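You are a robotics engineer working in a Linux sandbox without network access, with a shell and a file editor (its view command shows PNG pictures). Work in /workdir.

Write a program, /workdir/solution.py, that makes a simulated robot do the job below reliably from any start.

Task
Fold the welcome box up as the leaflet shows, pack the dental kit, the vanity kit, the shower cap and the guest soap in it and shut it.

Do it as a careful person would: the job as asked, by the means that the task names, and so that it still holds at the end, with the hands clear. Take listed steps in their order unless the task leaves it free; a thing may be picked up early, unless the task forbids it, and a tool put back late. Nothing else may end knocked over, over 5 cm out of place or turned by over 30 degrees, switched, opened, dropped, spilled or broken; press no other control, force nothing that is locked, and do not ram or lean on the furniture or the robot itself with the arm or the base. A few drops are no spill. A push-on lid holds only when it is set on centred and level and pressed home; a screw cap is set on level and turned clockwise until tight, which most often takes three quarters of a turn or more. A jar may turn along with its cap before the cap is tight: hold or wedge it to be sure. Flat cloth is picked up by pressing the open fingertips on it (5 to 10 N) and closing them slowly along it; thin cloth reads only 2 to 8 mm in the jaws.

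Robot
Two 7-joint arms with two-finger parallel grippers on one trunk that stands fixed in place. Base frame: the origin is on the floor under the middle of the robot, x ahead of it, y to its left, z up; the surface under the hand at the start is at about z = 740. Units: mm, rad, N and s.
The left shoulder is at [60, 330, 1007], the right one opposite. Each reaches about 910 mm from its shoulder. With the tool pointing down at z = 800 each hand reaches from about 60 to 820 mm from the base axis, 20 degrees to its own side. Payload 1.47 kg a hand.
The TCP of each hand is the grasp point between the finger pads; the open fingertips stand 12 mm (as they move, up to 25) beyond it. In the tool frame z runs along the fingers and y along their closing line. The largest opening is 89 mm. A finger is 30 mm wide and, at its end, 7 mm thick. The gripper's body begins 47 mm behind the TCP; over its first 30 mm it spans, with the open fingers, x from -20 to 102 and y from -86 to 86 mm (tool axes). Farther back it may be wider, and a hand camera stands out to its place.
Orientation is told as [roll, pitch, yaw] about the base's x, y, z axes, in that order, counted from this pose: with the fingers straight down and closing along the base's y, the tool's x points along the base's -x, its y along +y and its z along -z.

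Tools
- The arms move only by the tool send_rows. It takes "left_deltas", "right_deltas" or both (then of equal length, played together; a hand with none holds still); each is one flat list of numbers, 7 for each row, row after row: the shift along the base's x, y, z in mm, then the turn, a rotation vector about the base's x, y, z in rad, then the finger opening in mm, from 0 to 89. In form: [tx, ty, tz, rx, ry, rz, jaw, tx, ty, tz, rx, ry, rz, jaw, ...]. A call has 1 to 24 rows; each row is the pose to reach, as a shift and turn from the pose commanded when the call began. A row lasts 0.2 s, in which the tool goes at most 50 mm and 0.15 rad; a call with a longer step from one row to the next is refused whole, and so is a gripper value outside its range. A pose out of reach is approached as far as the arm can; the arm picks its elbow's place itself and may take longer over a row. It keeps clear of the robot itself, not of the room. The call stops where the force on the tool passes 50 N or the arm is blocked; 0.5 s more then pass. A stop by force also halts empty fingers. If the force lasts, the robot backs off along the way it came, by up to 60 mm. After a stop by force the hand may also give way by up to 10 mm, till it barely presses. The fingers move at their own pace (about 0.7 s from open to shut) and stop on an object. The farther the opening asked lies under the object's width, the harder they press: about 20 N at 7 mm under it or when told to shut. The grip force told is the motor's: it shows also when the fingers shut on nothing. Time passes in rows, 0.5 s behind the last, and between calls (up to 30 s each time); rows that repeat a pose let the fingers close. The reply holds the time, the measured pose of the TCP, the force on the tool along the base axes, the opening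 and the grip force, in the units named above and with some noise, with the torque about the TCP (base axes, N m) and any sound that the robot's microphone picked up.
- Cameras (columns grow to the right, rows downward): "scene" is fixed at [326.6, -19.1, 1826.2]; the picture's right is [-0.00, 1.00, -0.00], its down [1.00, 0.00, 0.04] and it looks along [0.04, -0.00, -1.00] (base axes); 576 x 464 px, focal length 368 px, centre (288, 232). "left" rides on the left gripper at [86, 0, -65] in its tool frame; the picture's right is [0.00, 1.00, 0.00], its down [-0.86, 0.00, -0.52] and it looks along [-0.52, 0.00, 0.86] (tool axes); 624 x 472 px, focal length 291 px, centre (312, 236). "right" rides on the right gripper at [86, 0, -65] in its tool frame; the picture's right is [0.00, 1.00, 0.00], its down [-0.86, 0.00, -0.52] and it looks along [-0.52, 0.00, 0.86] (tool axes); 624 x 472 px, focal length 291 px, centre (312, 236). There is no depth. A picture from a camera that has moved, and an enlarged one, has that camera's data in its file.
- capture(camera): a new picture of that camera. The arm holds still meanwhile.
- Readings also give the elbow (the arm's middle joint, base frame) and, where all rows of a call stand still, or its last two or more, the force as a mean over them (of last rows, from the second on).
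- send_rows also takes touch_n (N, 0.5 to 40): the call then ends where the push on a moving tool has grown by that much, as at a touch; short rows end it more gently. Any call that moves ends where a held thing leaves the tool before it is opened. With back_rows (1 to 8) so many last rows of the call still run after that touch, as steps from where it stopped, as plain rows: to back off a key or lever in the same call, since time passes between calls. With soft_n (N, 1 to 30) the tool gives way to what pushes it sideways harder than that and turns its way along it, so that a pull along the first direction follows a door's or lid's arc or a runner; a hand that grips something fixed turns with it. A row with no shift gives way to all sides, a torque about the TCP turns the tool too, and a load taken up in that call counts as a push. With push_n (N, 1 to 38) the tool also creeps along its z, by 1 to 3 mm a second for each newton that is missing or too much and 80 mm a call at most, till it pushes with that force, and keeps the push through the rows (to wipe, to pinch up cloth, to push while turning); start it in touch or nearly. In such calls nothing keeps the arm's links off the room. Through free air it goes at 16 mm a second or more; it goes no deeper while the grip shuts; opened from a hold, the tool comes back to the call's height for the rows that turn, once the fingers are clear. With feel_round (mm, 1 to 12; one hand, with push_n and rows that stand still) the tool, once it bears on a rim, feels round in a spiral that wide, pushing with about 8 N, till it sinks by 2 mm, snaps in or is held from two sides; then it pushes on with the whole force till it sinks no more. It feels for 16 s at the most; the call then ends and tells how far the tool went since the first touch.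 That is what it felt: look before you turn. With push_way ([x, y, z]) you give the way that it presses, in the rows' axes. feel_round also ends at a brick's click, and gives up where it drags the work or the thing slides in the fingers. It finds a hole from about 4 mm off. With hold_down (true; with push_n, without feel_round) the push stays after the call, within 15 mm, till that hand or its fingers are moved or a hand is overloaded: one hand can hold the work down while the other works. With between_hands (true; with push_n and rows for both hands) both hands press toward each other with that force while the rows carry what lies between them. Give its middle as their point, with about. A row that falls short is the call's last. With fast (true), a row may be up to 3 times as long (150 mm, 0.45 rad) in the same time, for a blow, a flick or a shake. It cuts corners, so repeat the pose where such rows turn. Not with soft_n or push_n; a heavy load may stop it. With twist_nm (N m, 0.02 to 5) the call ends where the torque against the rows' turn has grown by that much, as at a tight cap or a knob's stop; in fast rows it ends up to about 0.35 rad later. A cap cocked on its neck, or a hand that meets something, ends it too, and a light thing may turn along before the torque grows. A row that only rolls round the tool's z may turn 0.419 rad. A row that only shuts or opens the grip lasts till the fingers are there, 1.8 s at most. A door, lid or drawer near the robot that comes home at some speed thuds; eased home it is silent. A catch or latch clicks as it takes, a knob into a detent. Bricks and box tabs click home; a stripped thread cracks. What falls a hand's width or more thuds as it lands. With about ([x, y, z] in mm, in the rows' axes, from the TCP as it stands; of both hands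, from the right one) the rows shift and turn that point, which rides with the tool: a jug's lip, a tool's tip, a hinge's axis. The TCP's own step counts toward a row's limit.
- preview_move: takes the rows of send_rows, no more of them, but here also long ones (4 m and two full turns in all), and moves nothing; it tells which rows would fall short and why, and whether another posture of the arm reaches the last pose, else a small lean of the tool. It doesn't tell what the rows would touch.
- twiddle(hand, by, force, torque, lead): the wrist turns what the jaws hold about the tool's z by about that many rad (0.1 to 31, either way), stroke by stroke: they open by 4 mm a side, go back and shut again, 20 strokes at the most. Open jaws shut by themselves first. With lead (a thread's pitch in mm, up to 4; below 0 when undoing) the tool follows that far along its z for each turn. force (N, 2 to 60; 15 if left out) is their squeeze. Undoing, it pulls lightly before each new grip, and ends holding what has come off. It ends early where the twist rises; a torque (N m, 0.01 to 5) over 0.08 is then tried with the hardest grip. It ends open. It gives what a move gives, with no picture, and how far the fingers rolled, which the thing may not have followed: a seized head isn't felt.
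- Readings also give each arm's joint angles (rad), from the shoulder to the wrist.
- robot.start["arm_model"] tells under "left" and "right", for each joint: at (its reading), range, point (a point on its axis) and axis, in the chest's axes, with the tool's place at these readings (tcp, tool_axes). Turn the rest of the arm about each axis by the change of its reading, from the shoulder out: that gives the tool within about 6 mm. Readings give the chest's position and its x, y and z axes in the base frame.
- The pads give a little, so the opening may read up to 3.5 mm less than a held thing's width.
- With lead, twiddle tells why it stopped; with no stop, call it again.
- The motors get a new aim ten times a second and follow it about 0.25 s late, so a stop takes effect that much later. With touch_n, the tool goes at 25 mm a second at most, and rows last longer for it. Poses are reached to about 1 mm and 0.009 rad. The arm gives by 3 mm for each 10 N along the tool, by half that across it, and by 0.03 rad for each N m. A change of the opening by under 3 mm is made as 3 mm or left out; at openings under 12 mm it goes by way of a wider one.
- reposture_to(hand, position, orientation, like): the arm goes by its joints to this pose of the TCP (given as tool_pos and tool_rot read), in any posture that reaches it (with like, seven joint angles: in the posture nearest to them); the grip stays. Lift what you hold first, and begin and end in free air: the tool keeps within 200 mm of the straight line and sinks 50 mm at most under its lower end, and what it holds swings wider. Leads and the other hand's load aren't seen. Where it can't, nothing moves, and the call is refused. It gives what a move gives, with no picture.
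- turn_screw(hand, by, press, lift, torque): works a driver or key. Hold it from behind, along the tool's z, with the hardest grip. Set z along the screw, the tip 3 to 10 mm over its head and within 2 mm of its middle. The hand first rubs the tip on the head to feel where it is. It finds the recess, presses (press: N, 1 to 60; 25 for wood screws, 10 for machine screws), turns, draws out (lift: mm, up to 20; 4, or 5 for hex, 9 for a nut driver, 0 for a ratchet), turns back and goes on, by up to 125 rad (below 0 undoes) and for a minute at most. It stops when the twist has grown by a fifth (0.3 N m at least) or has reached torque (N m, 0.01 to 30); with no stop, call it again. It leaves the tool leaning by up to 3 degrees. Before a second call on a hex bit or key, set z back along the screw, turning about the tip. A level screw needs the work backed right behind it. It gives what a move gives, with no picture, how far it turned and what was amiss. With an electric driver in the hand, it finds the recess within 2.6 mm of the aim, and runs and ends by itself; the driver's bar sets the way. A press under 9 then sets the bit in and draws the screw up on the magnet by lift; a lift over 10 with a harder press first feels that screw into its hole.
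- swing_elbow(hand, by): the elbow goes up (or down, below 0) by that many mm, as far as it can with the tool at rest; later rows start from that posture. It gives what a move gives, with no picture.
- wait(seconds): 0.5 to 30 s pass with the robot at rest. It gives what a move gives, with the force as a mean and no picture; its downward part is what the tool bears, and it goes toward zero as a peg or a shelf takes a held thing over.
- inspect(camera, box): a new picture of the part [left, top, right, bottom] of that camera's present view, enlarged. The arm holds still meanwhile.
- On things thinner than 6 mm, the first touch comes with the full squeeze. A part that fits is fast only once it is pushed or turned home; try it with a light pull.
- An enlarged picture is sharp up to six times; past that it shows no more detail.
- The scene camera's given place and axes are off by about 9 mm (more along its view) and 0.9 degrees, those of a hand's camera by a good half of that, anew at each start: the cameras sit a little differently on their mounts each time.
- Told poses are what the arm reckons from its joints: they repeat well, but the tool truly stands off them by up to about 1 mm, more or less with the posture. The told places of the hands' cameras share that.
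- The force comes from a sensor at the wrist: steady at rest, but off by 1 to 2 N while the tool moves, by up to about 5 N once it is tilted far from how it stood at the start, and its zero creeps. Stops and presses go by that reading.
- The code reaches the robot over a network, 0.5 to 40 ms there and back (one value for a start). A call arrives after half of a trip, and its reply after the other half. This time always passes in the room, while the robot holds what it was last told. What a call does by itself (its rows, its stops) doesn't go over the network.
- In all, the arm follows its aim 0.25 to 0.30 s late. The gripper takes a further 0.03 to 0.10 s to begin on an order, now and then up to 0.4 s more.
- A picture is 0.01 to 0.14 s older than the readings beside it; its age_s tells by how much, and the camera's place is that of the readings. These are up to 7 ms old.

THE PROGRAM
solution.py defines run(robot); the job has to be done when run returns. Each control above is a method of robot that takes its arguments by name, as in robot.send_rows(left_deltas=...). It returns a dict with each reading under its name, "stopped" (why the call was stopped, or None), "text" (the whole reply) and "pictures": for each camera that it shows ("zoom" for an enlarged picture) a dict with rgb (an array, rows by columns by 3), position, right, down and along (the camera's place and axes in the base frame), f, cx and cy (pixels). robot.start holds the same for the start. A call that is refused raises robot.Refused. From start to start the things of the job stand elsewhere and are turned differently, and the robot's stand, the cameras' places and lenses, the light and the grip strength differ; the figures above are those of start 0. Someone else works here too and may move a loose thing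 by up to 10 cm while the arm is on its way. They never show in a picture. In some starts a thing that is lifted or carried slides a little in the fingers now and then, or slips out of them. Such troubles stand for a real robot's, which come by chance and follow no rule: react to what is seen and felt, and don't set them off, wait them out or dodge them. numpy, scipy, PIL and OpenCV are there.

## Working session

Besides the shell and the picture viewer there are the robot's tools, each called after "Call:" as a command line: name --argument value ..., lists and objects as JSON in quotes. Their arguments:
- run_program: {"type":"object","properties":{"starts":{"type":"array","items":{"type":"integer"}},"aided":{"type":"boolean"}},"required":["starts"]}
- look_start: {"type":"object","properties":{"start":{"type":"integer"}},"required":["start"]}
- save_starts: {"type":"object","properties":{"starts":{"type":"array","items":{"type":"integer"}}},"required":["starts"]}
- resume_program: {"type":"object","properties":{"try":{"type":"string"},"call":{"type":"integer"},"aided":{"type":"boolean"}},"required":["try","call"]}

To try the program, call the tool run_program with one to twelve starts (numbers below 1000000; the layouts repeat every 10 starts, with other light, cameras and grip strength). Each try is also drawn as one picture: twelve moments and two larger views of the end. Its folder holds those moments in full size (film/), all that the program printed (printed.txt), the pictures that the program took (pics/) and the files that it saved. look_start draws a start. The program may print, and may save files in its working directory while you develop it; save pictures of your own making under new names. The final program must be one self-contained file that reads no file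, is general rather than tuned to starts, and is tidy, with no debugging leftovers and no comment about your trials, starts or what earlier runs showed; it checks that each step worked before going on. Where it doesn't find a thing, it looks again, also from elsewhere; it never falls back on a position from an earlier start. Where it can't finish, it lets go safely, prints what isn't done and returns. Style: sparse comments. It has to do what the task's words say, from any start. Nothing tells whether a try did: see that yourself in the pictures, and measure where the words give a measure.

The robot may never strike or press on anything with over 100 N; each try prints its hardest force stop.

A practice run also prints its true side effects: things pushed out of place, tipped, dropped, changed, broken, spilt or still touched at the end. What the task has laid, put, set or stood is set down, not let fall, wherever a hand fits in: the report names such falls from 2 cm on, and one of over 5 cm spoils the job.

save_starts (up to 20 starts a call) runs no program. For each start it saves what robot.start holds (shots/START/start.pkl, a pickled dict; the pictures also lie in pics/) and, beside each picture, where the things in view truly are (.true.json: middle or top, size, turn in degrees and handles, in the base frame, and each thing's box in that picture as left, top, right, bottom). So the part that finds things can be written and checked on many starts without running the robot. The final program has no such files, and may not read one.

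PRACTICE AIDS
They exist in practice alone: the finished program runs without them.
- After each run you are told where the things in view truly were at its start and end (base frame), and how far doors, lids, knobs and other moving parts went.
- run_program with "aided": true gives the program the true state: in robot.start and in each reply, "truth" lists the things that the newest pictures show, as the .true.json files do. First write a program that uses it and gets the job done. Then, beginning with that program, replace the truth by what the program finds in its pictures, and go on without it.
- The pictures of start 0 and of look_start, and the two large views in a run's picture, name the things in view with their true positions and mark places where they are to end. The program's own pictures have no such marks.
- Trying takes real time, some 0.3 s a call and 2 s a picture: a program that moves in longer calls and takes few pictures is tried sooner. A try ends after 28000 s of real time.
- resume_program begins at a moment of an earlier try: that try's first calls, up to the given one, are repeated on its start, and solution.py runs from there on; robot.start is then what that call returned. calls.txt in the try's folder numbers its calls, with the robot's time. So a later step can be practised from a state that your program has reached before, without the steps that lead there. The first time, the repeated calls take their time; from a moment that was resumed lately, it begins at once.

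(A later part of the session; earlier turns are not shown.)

View /workdir/tmp/m.png

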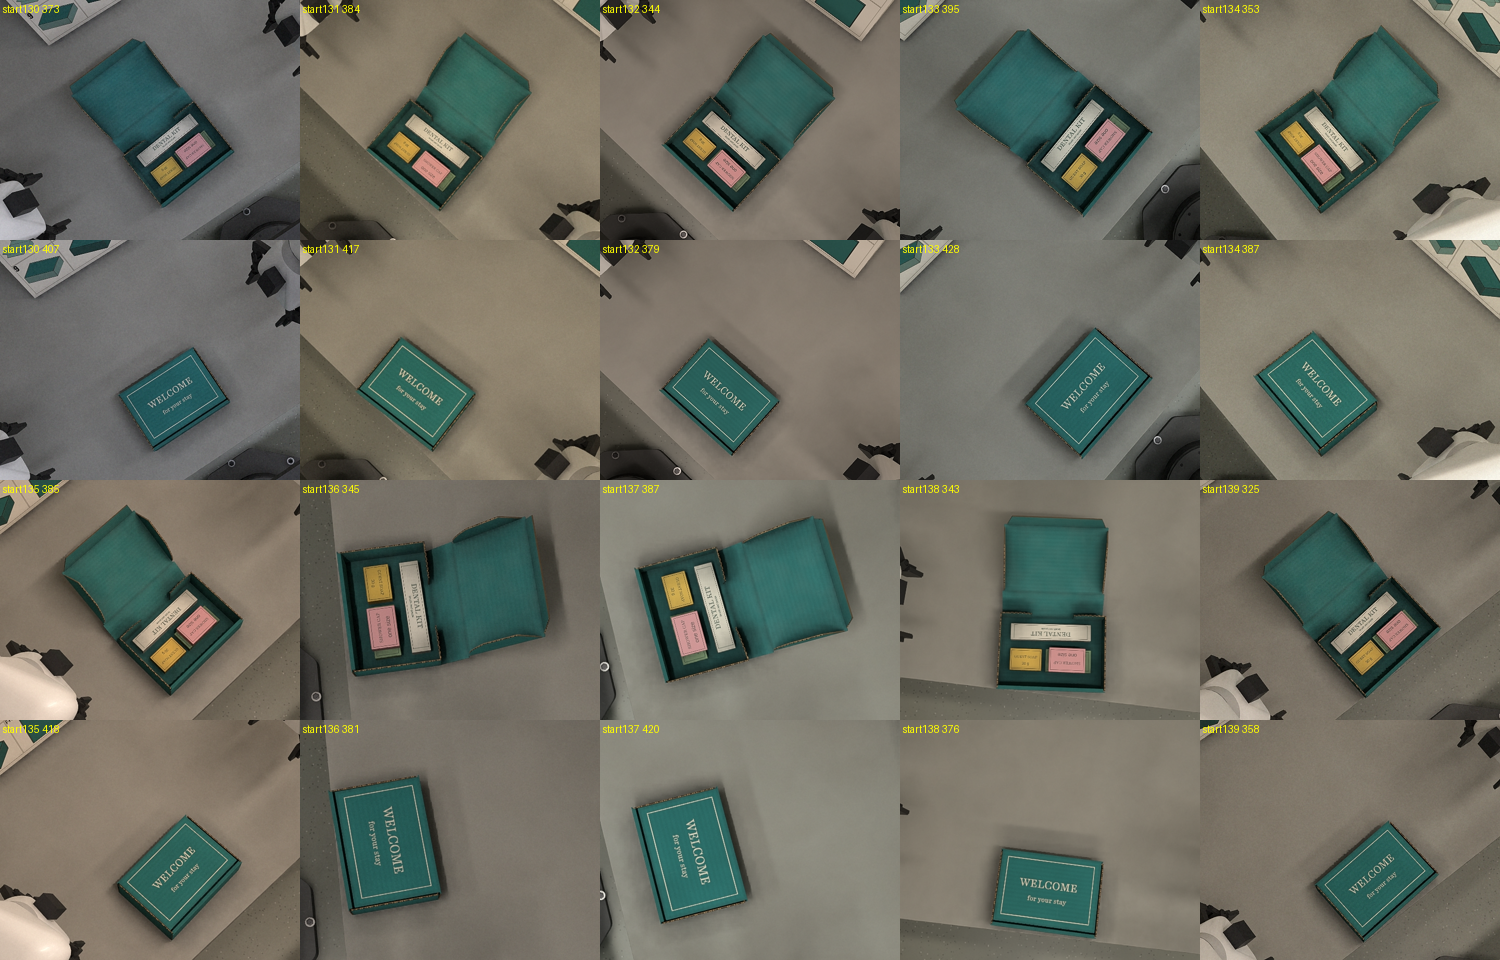

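```bash
cd /workdir && cat endm.py
```

```text
import sys,glob
from PIL import Image,ImageDraw
ds=sorted(glob.glob(f'runs/{int(sys.argv[1]):03d}_*')); w,h=300,240; cols=5; rows=-(-len(ds)//cols)
W=Image.new('RGB',(cols*w,2*rows*h))
for i,d in enumerate(ds):
    z=sorted(glob.glob(d+'/pics/*zoom.png'))
    for k,f in enumerate((z[-3],z[-1])):
        im=Image.open(f).resize((w,h)); ImageDraw.Draw(im).text((3,3),d[9:]+' '+f.split('/')[-1][:3],fill='yellow'); W.paste(im,(i%cols*w,(i//cols*2+k)*h))
W.save('tmp/m.png')
```

```bash
cd /workdir && wc -l src/*.py && cat src/c_arms.py && cat lg.sh fl.sh sl.sh
```

```text
  201 src/a_geometry.py
  301 src/b_vision.py
  197 src/c_arms.py
  179 src/d_poses.py
  774 src/e_job.py
   81 src/z_debug.py
 1733 total

# ---------------------------------------------------------------- arms

def split_turn(hand, Q):
    """Tilt of the tool from the vertical (a rotation vector) and its roll."""
    axis = np.cross(-UP, Q[:, 2])
    tilt = unit(axis) * np.degrees(np.arctan2(np.linalg.norm(axis), -Q[2, 2]))
    x = rot(-tilt) @ Q[:, 0]
    return tilt, wrap(np.degrees(np.arctan2(-SIGN[hand] * x[1], x[0])) + 40) - 40


def join_turn(hand, tilt, roll):
    return rot(tilt) @ axes(-UP, vec(cos(roll), -SIGN[hand] * sin(roll), 0))


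def upright(hand, position, roll, jaw=89):
    return vec(*position), join_turn(hand, np.zeros(3), roll), jaw


def moved(pose, shift=(0, 0, 0), jaw=None):
    return pose[0] + shift, pose[1], pose[2] if jaw is None else jaw


def rows_between(hand, start, goal, step=45, least=1):
    (tilt0, roll0), (tilt1, roll1) = split_turn(hand, start[1]), split_turn(hand, goal[1])
    turn = np.hypot(np.linalg.norm(tilt1 - tilt0), roll1 - roll0)
    n = int(np.ceil(max(least, np.linalg.norm(goal[0] - start[0]) / step, turn / 7.8)))
    while True:
        rows = [(start[0] + (goal[0] - start[0]) * t,
                 join_turn(hand, tilt0 + (tilt1 - tilt0) * t, roll0 + (roll1 - roll0) * t), goal[2])
                for t in np.arange(1, n + 1) / n]
        if all(np.linalg.norm(rotvec(b[1] @ a[1].T)) < 0.148 for a, b in zip([start] + rows, rows)):
            return rows
        n += 1


def corners(xs, ys, zs):
    return np.array([(x, y, z) for x in xs for y in ys for z in zs], float)


def arm_solids(tool, jaw, elbow):
    """Convex pieces that enclose an arm, for masking it out of pictures."""
    tip = tip_length(jaw)
    solids = [np.vstack([corners((-17, 17), s * vec(jaw / 2 - 2, jaw / 2 + 14), [tip + 2]),
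                         corners((-17, 17), s * vec(jaw / 2 - 2, jaw / 2 + 34), [tip - 62])]) for s in (-1, 1)]
    solids.append(corners((-22, 22), (-jaw / 2 - 40, jaw / 2 + 40), (tip - 58, -75)))
    solids += [corners((-42, 42), (-55, 55), (-75, -170)), corners((20, 105), (-22, 22), (-45, -130)),
               corners((-60, 60), (-60, 60), (-170, -310))]
    ball = corners(*[(-70, 70)] * 3)
    return [tool.world(s) for s in solids] + [np.vstack([ball + tool.point(0, 0, -280), ball + elbow])]


class Arms:
    """Both arms. A pose is (TCP, tool axes, opening)."""

    def __init__(self, robot):
        self.robot, self.reply = robot, dict(robot.start)
        self.goal = {hand: (*self.pose(hand), min(self.width(hand), 89)) for hand in SIGN}
        self.clicks = 0

    def call(self, control, **arguments):
        try:
            reply = getattr(self.robot, control)(**arguments)
        except self.robot.Refused as refusal:
            raise Trouble(f'the robot refused a call ({refusal})')
        self.reply.update(reply)
        self.clicks += str(reply.get('heard')).count('click')
        return reply

    def pose(self, hand):
        turn = Rotation.from_euler('xyz', self.reply[f'{hand}_tool_rot']).as_matrix()
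        return vec(*self.reply[f'{hand}_tool_pos']), turn @ np.diag([-1, 1, -1])

    def width(self, hand):
        return max(float(self.reply[f'{hand}_gripper_width']), 0)

    def solids(self, hand):
        return arm_solids(Frame(*self.pose(hand)), self.width(hand), vec(*self.reply[f'{hand}_elbow']))

    def sync(self, hand):
        self.goal[hand] = (*self.pose(hand), self.goal[hand][2])

    def wait(self, seconds):
        self.call('wait', seconds=seconds)

    def send(self, rows, **options):
        """One call of up to 24 rows a hand; returns why it ended early, if it did."""
        deltas = {}
        for hand, poses in rows.items():
            P, Q, _ = self.goal[hand]
            deltas[f'{hand}_deltas'] = [float(x) for p, q, jaw in poses
                                        for x in (*(p - P), *rotvec(q @ Q.T), np.clip(jaw, 0, 89))]
        reply = self.call('send_rows', **deltas, **options)
        end = reply['stopped'] or next((key for key in reply if 'reach' in key), '')
        for hand, poses in rows.items():
            self.goal[hand] = poses[-1]
            if end or 'push_n' in options:
                self.sync(hand)
        return end

    def move(self, routes, step=45, least=1, carrying=False, **options):
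        """Take each hand through its poses; True if a touch ended the move."""
        paths = {}
        for hand, poses in routes.items():
            starts = [self.goal[hand]] + poses
            paths[hand] = [row for a, b in zip(starts, poses) for row in rows_between(hand, a, b, step, least)]
        while paths:
            n = min(24, max(map(len, paths.values())))
            end = self.send({hand: (path + path[-1:] * n)[:n] for hand, path in paths.items()}, **options)
            if 'left the tool' in end:
                if carrying:
                    raise Trouble('the grip was lost')
                for hand, path in paths.items():
                    here = self.goal[hand]
                    k = np.argmin([np.linalg.norm(row[0] - here[0]) for row in path[:n]])
                    paths[hand] = rows_between(hand, here, path[k], step) + path[k + 1:]
            elif 'touch_n' in options and 'as much as was asked' in end:
                return True
            elif end:
                raise Trouble(f'a move ended early ({end})')
            else:
                paths = {hand: path[n:] for hand, path in paths.items() if len(path) > n}
        return False

    def go(self, hand, *poses, **options):
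        return self.move({hand: list(poses)}, **options)

    def travel(self, goals, height=860, **options):
        """Up, across and down."""
        routes = {}
        for hand, goal in goals.items():
            here, level = self.goal[hand], max(height, goal[0][2])
            rise, drop = level - here[0][2], level - goal[0][2]
            routes[hand] = ([moved(here, rise * UP)] * bool(rise > 1) + [moved(goal, drop * UP)]
                            + [goal] * bool(drop > 1))
        self.move(routes, **options)

    def grip(self, hand, opening):
        self.go(hand, moved(self.goal[hand], jaw=opening), least=2)
        return self.width(hand)

    def bear_down(self, hand, force, keep=True):
        end = self.send({hand: [self.goal[hand]] * (3 if keep else 5)},
                        push_n=force, push_way=[0, 0, -1], hold_down=keep)
        if end:
            raise Trouble(f'pressing down ended early ({end})')

    def push_home(self, hand, *forces):
        """Press down with each force in turn, then take the load off so that the arm cannot spring."""
        for force in forces:
            self.bear_down(hand, force, keep=False)
        self.go(hand, moved(self.goal[hand], 0.3 * forces[-1] * UP), least=2)

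    def swing_to(self, hand, pose):
        """Go by the joints, into the posture with the elbow over the shoulder."""
        turn = Rotation.from_matrix(pose[1] @ np.diag([-1, 1, -1])).as_euler('xyz')
        self.call('reposture_to', hand=hand, position=pose[0].tolist(), orientation=turn.tolist(),
                  like=[0, 0.2, 0, 2, 0, 1.3, 1.6])
        self.sync(hand)

    def unwind(self, hand):
        joints = self.reply[f'{hand}_joint angles']
        if max(abs(joints[0]), abs(joints[2])) > 0.6 or abs(joints[4]) > 1.5:
            self.swing_to(hand, self.pose(hand))

    def lift(self, hand, height=70):
        self.go(hand, moved(self.goal[hand], height * UP))
        self.sync(hand)


class Eyes:
    def __init__(self, arms):
        self.arms = arms
        self.mounts = {(camera, i): 0.0 for camera in ('scene', LEFT, RIGHT) for i in range(8)}
        self.overview = None

    def view(self, camera, picture):
        view = View(picture, camera, self.mounts)
        for hand in SIGN:
            view.hide(self.arms.solids(hand)[:3 if hand == camera else None])
        return view

    def capture(self, camera):
        view = self.view(camera, self.arms.call('capture', camera=camera)['pictures'][camera])
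        if camera == 'scene':
            self.overview = view
        return view

    def close_up(self, box):
        """The part of the scene camera's view around the box, enlarged."""
        uv = self.overview.project(np.vstack(box_faces(box, self.overview.told.origin)))
        size = vec(*self.overview.shape[::-1])
        half = size * min(((np.ptp(uv, axis=0) / 2 + 22) / size).max(), 0.5)
        middle = np.clip((uv.min(0) + uv.max(0)) / 2, half, size - half)
        part = [int(x) for x in (*(middle - half), *(middle + half))]
        return self.view('scene', self.arms.call('inspect', camera='scene', box=part)['pictures']['zoom'])

#!/bin/bash
# lg.sh RUN [from-line-regex] : compact log
d=$(ls -d /workdir/runs/$(printf %03d $1)_* | head -1); [ -n "$3" ] && d=/workdir/runs/$(printf %03d $1)_start$3
sed -n "/${2:-=====}/,\$p" $d/log.txt | grep -v ' capt \| insp ' | sed 's/ send / /; s/, /,/g; s/STOP stopped in row/STOP row/; s/: the force on the tool changed by as much.*/ touch/' | cut -c1-200
#!/bin/bash
./lg.sh "$@" | sed -E '/OBS/! s/ (bac|lid|fla|[LR][A-Z]+|top|inn|fro)=[0-9-]+//g; s/ rot=0.00[0-9]//; s/ g=[0-9.]+//; s/shut\///' | cut -c1-170
#!/bin/bash
./lg.sh "$@" | sed -E 's/ [0-9.None-]+\/[0-9.None-]+\/[0-9.None-]+//; s/ j7=[0-9.-]+//; s/ rot=0.0[01][0-9]//' | cut -c1-180
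```

```bash
cd /workdir && sed -n 1,420p src/e_job.py
```

```text
# ---------------------------------------------------------------- the job

SIDES, EARS, WINGS = ([name for name in FLAT if name.endswith(kind)] for kind in ('side', 'ear', 'wing'))
LID = ['back', 'lid', 'flap']
LID_STATES = ((20, 0), (36, 0), (28, 20), (49, 42), (87, 83, 93), (88, 93, 87))  # from wide open to shut
PLACE = {'x': 30, 'y': 30, 'yaw': 10}
HAND_MOUNT = (5, 5, 10, 0.6, 0.6, 0.6, 0.5, 2)
SCENE_MOUNT = (10, 10, 15, 1, 1, 1, 0.5, 1)

# X, Y and height in the box; the front strip stays free for the flap
PACKING = {
    'dental kit': (0, 38, 2),
    'vanity kit': (32, -14, 2),
    'shower cap': (32, -14, 20),
    'guest soap': (-45, -14, 2),
}


def require(condition, problem):
    if not condition:
        raise Trouble(problem)


def hand_for(y):
    return LEFT if y > 0 else RIGHT


def around(place, reach):
    return place['x'] - reach, place['x'] + reach, place['y'] - reach, place['y'] + reach


def freedom(box):
    return {**PLACE, **{name: 5 if box[name] > 12 else 1.5 for name in FLAT}}


def place_box(views, guesses):
    """The guess that fits the views best, moved to where it fits, and how well it does."""
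    fits = [(guess, *fit_box(views, guess, freedom(guess), reaches=(25, 14, 8, 5, 3, 2.5))) for guess in guesses]
    guess, box, share = max(fits, key=lambda fit: fit[2])
    return {**guess, **{key: box[key] for key in PLACE}}, share


class Job:
    def __init__(self, robot):
        self.arms = Arms(robot)
        self.eyes = Eyes(self.arms)
        self.box = {**FLAT, 'x': 550.0, 'y': 0.0, 'yaw': 0.0}
        self.edge, self.edge_slope = None, 0.0
        self.items, self.held = {}, {}
        self.holder = None

    @property
    def B(self):
        return frame_of(self.box)

    # ------------------------------------------------------------ looking

    def lookout(self, hand):
        x = np.clip(self.box['x'] + 30, 420, 560)
        return BENCH.aim(hand, (250, x, 210), roll=90, lean=20, jaw=89)

    def stand_back(self, *hands):
        for hand in hands:
            if hand == self.holder:
                self.holder = None
                self.arms.lift(hand)
        self.arms.travel({hand: self.lookout(hand) for hand in hands})
        for hand in hands:
            self.arms.unwind(hand)

    def look_from(self, hand, pose, height=860):
        try:
            self.arms.travel({hand: pose}, height)
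        except Trouble:
            pass  # a picture from short of the aim serves as well
        return self.eyes.capture(hand)

    def survey(self):
        """Find the blank and the table's edge, and calibrate the cameras on the blank's outline."""
        arms, eyes = self.arms, self.eyes
        aside = {hand: upright(hand, (400, -s * 480, 1040), -155) for hand, s in SIGN.items()}
        arms.travel(aside)
        scene = eyes.capture('scene')
        self.box = search_box(scene, self.box, range(0, 360, 5))
        close = eyes.close_up(self.box)
        self.box, share = fit_box([close], self.box, PLACE)
        require(share > 0.3, 'the blank was not found')

        x, y, _ = self.B.point(0, 50, 0)
        views, edge_views = [], [scene]
        for hand, s in SIGN.items():
            out = np.clip(-s * y, -20, 200)
            for ahead, sideways, height, roll in ((min(x - 40, 580), out + 60, 970, -180),
                                                  (min(x + 20, 560), out + 120, 980, 0),
                                                  (430, 280, 1000, 0),
                                                  (min(x, 580), out + 190, 950, 90)):
                views.append(self.look_from(hand, upright(hand, (ahead, -s * sideways, height), roll)))
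                edge_views += views[-1:] * (roll >= 0)
            self.stand_back(hand)

        box, _ = fit_box(views, self.box, PLACE, reaches=(30, 20, 12))
        mounts = {(hand, i): spread for hand in SIGN for i, spread in enumerate(HAND_MOUNT)}
        state, share = fit_box(views, {**box, **eyes.mounts}, {**PLACE, **mounts}, reaches=(20, 14, 8, 5, 3, 2.5))
        require(share > 0.8, "the hand cameras' pictures of the blank disagree")
        mounts = {('scene', i): spread for i, spread in enumerate(SCENE_MOUNT)}
        state, share = fit_box([close], state, mounts, reaches=(40, 25, 14, 8, 5, 3, 2.5))
        require(share > 0.7, 'the blank moved during the survey')
        eyes.mounts.update({key: state[key] for key in eyes.mounts})
        self.box = {key: state[key] for key in self.box}

        self.edge, self.edge_slope, clarity = find_edge(edge_views, self.box)
        require(clarity > 0.25, "the table's edge was not found")
        for name in ITEMS:
            found = (find_item(view, name, self.table()) for view in [scene] + views)
            self.items[name] = next(filter(None, found), None)

    def table(self):
        return self.edge, self.edge + 490, -580, 580

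    def observe(self, *hands, folds=()):
        """Update the box's place and folds; the named folds are searched over their whole range."""
        guesses = [{**self.box, **dict(zip(LID, state))} for state in LID_STATES] if 'lid' in folds else [self.box]
        views = [self.eyes.close_up(guesses[0])] + [self.eyes.capture(hand) for hand in hands]
        box, share = place_box(views, guesses)
        if share < 0.6:
            scene = self.eyes.capture('scene')
            guesses = [search_box(scene, guess, guess['yaw'] + np.arange(-45, 46, 5)) for guess in guesses]
            views[0] = self.eyes.close_up(guesses[0])
            box, share = max((box, share), place_box(views, guesses), key=lambda fit: fit[1])
        expected, free = dict(box), {**freedom(box), **dict.fromkeys(folds, 8)}
        for _ in range(2 if folds else 1):
            for name in folds:
                box[name] = min([box[name], expected[name], *range(0, 121, 10)],
                                key=lambda a: mismatch(views, {**box, name: a}) + 4 * abs(a - expected[name]))
            box, share = fit_box(views, box, free)
        require(share > 0.4, 'the box was not found')
        self.box.update({key: box[key] for key in (*PLACE, *folds)})
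        return box

    def approach(self, hand, pose):
        """Go to a pose above the box, and make sure from there that the box has not been moved."""
        before = dict(self.box)
        self.arms.travel({hand: pose}, 850)
        self.observe(OTHER[hand])
        require(is_near(self.B, frame_of(before), 6, 3), 'the box has been moved')
        self.box = before

    # ------------------------------------------------------------ items

    def locate(self, name):
        """Where an item lies; a lost one is looked for from the scene camera and then from both hands."""
        if not self.items[name]:
            self.stand_back(LEFT, RIGHT)
            self.items[name] = find_item(self.eyes.capture('scene'), name, self.table())
        for hand, s in SIGN.items():
            if not self.items[name]:
                views = (self.look_from(hand, upright(hand, (x, -s * y, 1000), 90))
                         for x, y in ((420, 400), (640, 400), (640, 160), (420, 160), (470, 20)))
                self.items[name] = next(filter(None, (find_item(view, name, self.table()) for view in views)), None)
                self.stand_back(hand)
        require(self.items[name], f'the {name} was not found')
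        return self.items[name]

    def in_box(self, item, margin=0):
        X, Y, _ = self.B.local(vec(item['x'], item['y'], TABLE))
        return abs(X) < 96 + margin and abs(Y) < 70 + margin

    def examine(self, hand, name):
        """Look at an item from above, and from all round unless it plainly lies flat on the table."""
        item = self.items[name]
        near = self.in_box(item, 90)
        above = item_grip(hand, name, {**item, 'z': 100 if near else 60})
        self.arms.travel({hand: moved(above, jaw=89)})
        views = [self.eyes.capture(hand)]
        seen = find_item(views[0], name, around(item, 120))
        if near or not seen or seen['share'] < 0.9:
            views += [self.look_from(hand, upright(hand, (item['x'], item['y'], 890), roll)) for roll in (-25, 45, 115)]
            seen = find_tumbled(views, name, around(item, 120))
        self.items[name] = seen
        return seen and np.hypot(seen['x'] - item['x'], seen['y'] - item['y']) < 25

    def take(self, hand, name, attempt):
        """Close the hand on an item; later attempts open it less and shift it along the item."""
        arms, item = self.arms, self.items[name]
        grip = item_grip(hand, name, item)
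        inside, width = self.in_box(item), grip[2] + 5
        shift = off_the_wall(self.B, name, item) + (0, 0, 0, 15, -15)[attempt % 5] * grip[1][:, 0]
        grip = moved(grip, shift + 3 * inside * UP)
        opening = width + (9 if inside else 24 if attempt < 2 else 12)
        arms.travel({hand: moved(grip, 55 * UP, opening)}, arms.goal[hand][0][2], least=2)
        blocked = arms.go(hand, moved(grip, jaw=opening), step=5, touch_n=4)
        if not blocked and abs(arms.grip(hand, grip[2]) - width + 1) < 3.5:
            self.held[hand] = name
            return True
        arms.grip(hand, opening)
        arms.lift(hand, 60)
        return False

    def free_spot(self, name, wish, taken):
        """The place nearest to wish where an item is clear of the other items and of the map taken."""
        others = distance_map([item_faces(n, item, True)[0] for n, item in self.items.items() if item and n != name])
        room, points = np.minimum(taken, others), item_rim(name, wish)
        for shift in sorted(table_grid(-300, 300, -400, 400, 10, 0).reshape(-1, 3), key=np.linalg.norm):
            x, y, _ = (points + shift).T
            if (self.edge + 25 < x.min() and x.max() < self.edge + 440 and np.abs(y).max() < 500
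                    and clearance(room, points + shift) > 40):
                return {'x': wish['x'] + shift[0], 'y': wish['y'] + shift[1], 'z': 0, 'yaw': wish['yaw']}
        raise Trouble(f'there is no room to set the {name} down')

    def lay_flat(self, hand, name):
        """Take an item that is held askew to the bare table, and let it settle there."""
        P, Q, jaw = self.arms.goal[hand]
        item = self.items[name]
        wish = {'x': self.edge + 90, 'y': -SIGN[hand] * 270, 'z': 0, 'yaw': 90}
        spot = self.free_spot(name, wish, distance_map(box_faces(self.box, self.B.point(0, 0, 1000))))
        over, level, _ = item_grip(hand, name, {**spot, 'z': P[2] - TABLE + 40})
        normal = level @ Q.T @ item_frame(name, item).R[:, 2]
        turn = unit(np.cross(normal * np.copysign(1, normal[2]), UP)) * min(item_tilt(name, item), 35)
        self.carry(hand, (P + 70 * UP, Q, jaw), (over, level, jaw), (over, rot(turn) @ level, jaw))
        self.draw_back(hand)

    def keep_lid_off(self, item):
        """Slide the box aside if its raised lid is in the way of a hand over the item."""
        X, Y, _ = self.B.local(vec(item['x'], item['y'], TABLE))
        y = np.clip(self.box['y'] + np.copysign(210, X) - X, -80, 80)
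        if self.box['back'] > 10 and Y > 50 and 100 < abs(X) < 190 and abs(y - self.box['y']) > 15:
            self.stand_back(LEFT, RIGHT)
            self.grip_front(wall_grip, y)
            self.arms.grip(LEFT, 25)
            self.stand_back(LEFT)
            self.observe(LEFT, RIGHT)

    def pick(self, name):
        """Take an item across its width, lying level in the hand; returns that hand."""
        failures = 0
        for _ in range(10):
            hand = hand_for(self.locate(name)['y'])
            self.keep_lid_off(self.items[name])
            if not self.examine(hand, name):
                continue
            if not self.take(hand, name, failures):
                failures += 1
            elif item_tilt(name, self.items[name]) > 10:
                self.lay_flat(hand, name)
            else:
                return hand
        raise Trouble(f'the {name} could not be picked up')

    def offset_in_hand(self, hand, name):
        """How far the held item has slid from where it was taken."""
        P, Q = self.arms.pose(hand)
        view = self.eyes.capture(hand)
        held = {'x': P[0], 'y': P[1], 'z': P[2] - TABLE - 8 - tip_length(ITEMS[name][1]),
                'yaw': np.degrees(np.arctan2(Q[1, 0], Q[0, 0]))}
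        seen, share = fit_item([view], name, held, {'x': 8, 'y': 8, 'z': 3}, (14, 8, 5, 3))
        shift = vec(*[seen[key] - held[key] for key in 'xyz'])
        return Q[:, 0] * (shift @ Q[:, 0]) + UP * shift[2] if share > 0.5 else np.zeros(3)

    def holds(self, hand):
        return self.arms.width(hand) > self.arms.goal[hand][2] + 0.5

    def carry(self, hand, *poses, **options):
        self.arms.go(hand, *poses, **{'step': 35, **options}, carrying=True)
        require(self.holds(hand), f'the {self.held[hand]} slipped out')

    def set_down(self, hand, name, place):
        """Carry the held item at its present height to place, and lower it until it rests."""
        arms = self.arms
        P, Q, _ = arms.goal[hand]
        goal = item_grip(hand, name, place, split_turn(hand, Q)[1])
        height = (P[2] - goal[0][2]) * UP
        self.carry(hand, moved(goal, height))
        offset = self.offset_in_hand(hand, name)
        goal = moved(goal, -offset * (1, 1, 0))
        self.carry(hand, moved(goal, height), moved(goal, (9 - min(offset[2], 0)) * UP), step=25)
        self.carry(hand, moved(goal, -5 * UP), step=1.5, touch_n=2.5)
        arms.grip(hand, ITEMS[name][1] + 7)
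        del self.held[hand]
        arms.go(hand, moved(goal, height, arms.goal[hand][2]))
        self.items[name] = place

    def clear_way(self):
        """Set aside the items that lie where the blank or the hands will pass."""
        first = OTHER[hand_for(self.box['y'])]
        path = [self.B]
        for goal in (side_station(first, self.edge), side_station(OTHER[first], self.edge), front_station(self.edge)):
            while not is_near(path[-1], goal, 1, 1):
                path += slide_path(path[-1], next_stage(path[-1], goal, self.edge))
        swept = distance_map([B.world(panel[3]) for B in path for panel in PANELS.values()])
        for name in sorted(ITEMS, key=lambda name: -abs(self.locate(name)['y'])):
            if clearance(swept, item_rim(name, self.items[name])) <= 25:
                spot = self.free_spot(name, self.items[name], swept)
                hand = self.pick(name)
                self.carry(hand, moved(self.arms.goal[hand], 28 * UP))
                self.set_down(hand, name, spot)
                self.stand_back(hand)

    def pack(self, name):
        arms = self.arms
        X, Y, Z = PACKING[name]
        hand = self.pick(name)

        def over(X, height):
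            x, y, _ = self.B.point(X, Y, 0)
            return {'x': x, 'y': y, 'z': height, 'yaw': self.box['yaw']}

        here, beside = arms.goal[hand], item_grip(hand, name, over(SIGN[hand] * 200, 28), 90)
        if abs(self.B.local(here[0])[0]) > 170:
            self.carry(hand, moved(here, 28 * UP), beside)
        else:
            self.carry(hand, moved(here, 72 * UP), moved(beside, 44 * UP), beside)
        self.observe(OTHER[hand])
        self.carry(hand, item_grip(hand, name, over(SIGN[hand] * 200, 70), 90))
        place = over(X, Z)
        self.set_down(hand, name, place)

        arms.go(hand, moved(arms.goal[hand], 30 * UP, 89))
        seen = self.items[name] = find_item(self.eyes.capture(hand), name, around(place, 60), Z)
        self.stand_back(hand)
        require(seen and seen['share'] > 0.5 and self.in_box(seen), f'the {name} does not lie in the box')
        X, Y, _ = self.B.local(item_faces(name, seen, True)[0]).T
        require(np.abs(X).max() < 87 and -50 < Y.min(), f'the {name} lies in the way of the lid')

    # ------------------------------------------------------------ holding the blank

    def press(self, hand, pose):
        arms = self.arms
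        if self.holder:
            self.stand_back(self.holder)
        arms.travel({hand: moved(pose, 8 * UP)})
        touched = arms.go(hand, moved(pose, -7 * UP), touch_n=3)
        require(touched and abs(arms.pose(hand)[0][2] - pose[0][2]) < 5, "the box's floor was not felt")
        arms.bear_down(hand, 15)
        self.holder = hand

    def drag(self, hand, path):
        arms, B = self.arms, self.B
        P, Q, jaw = arms.goal[hand]
        rows = [(F.world(B.local(P)), F.R @ B.R.T @ Q, jaw) for F in path]
        onward = unit(rows[-1][0] - ([(P,)] + rows)[-2][0])
        rows += [moved(rows[-1], 2 * onward), rows[-1]]
        end = ''
        while rows and not end:
            sunk = arms.goal[hand][0][2] - P[2]
            end = arms.send({hand: [moved(row, sunk * UP) for row in rows[:24]]},
                            push_n=15, push_way=[0, 0, -1], hold_down=True)
            rows = rows[24:]
        now = arms.goal[hand]
        turn = np.degrees(rotvec(now[1] @ Q.T)[2])
        x, y, _ = now[0] + rot((0, 0, turn)) @ (B.origin - P)
        self.box.update(x=x, y=y, yaw=B.yaw + turn)
        if end:
            self.stand_back(hand)

    def slide_to(self, hand, goal):
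        """Slide the blank by its floor, and keep it held down there."""
        arms = self.arms
        for _ in range(14):
            B = self.B
            stage = next_stage(B, goal, self.edge)
            hold = floor_hold(B, hand)
            if not all(-190 < split_turn(hand, floor_hold(F, hand)[1])[1] < 132 for F in [B] + slide_path(B, stage)):
                hold = floor_hold(B, hand, roll=-90)
            P, Q, _ = arms.goal[hand]
            if (self.holder != hand or np.linalg.norm(P - hold[0]) > 18
                    or np.linalg.norm(rotvec(Q @ hold[1].T)) > 0.4):
                self.press(hand, hold)
            elif is_near(B, goal, 5, 3):
                return
            else:
                self.drag(hand, slide_path(B, stage))
            expected = self.B.origin
            self.observe(OTHER[hand])
            if np.linalg.norm(self.B.origin - expected) > 35:
                self.stand_back(hand)
                self.clear_way()
        raise Trouble('the blank could not be slid into place')

    # ------------------------------------------------------------ folding

    def fold_sides(self):
        first = OTHER[hand_for(self.box['y'])]
        for hand in (first, OTHER[first]):
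            if self.box[f'{hand} side'] < 65:
                self.fold_side(hand)

    def fold_side(self, hand):
        """Get a finger under the side where it overhangs the table, and overbend it."""
        arms, name = self.arms, f'{hand} side'
        self.slide_to(OTHER[hand], side_station(hand, self.edge))
        B = self.B
        x, y, _ = B.point(SIGN[hand] * 136, -47, 0)
        Y = -62 + min(0, self.edge + self.edge_slope * y - 7 - x) / B.way(0, 1, 0)[0]
        Y += 20 * sin(side_pitch(B))
        overbend = np.linspace(75, 141 + side_pitch(B) / 4, 8)
        arms.travel({hand: side_tip(B, hand, 162, Y, 15)}, 820)
        require(not arms.go(hand, side_tip(B, hand, 157, Y, -18), touch_n=6),
                f'the finger did not get under the {name}')
        arms.go(hand, side_tip(B, hand, 146, Y, -18), *[side_push(B, hand, a, Y) for a in range(10, 71, 10)],
                *[side_push(B, hand, a, y) for a, y in zip(overbend, [Y / 2, -20] + [0] * 6)])
        arms.wait(8)
        arms.go(hand, *[side_push(B, hand, a) for a in (124, 107, 90)],
                side_tip(B, hand, 115, 0, 45), side_tip(B, hand, 125, 0, 70))
        self.stand_back(hand)
        self.box[name] = 82
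        self.observe(hand, folds=[name])
        require(self.box[name] >= 65, f'the {name} does not stand')

    def fold_ears(self):
        holder = self.holder or RIGHT
        self.slide_to(holder, front_station(self.edge))
        for hand in (OTHER[holder], holder):
            ends = [end for end in ('front', 'back') if self.box[f'{hand} {end} ear'] < 80]
            if ends:
                if self.holder != OTHER[hand]:
                    self.press(OTHER[hand], floor_hold(self.B, OTHER[hand], jaw=46, lean=11))
                    self.observe(hand)
                for end in ends:
                    self.fold_ear(hand, end)
```

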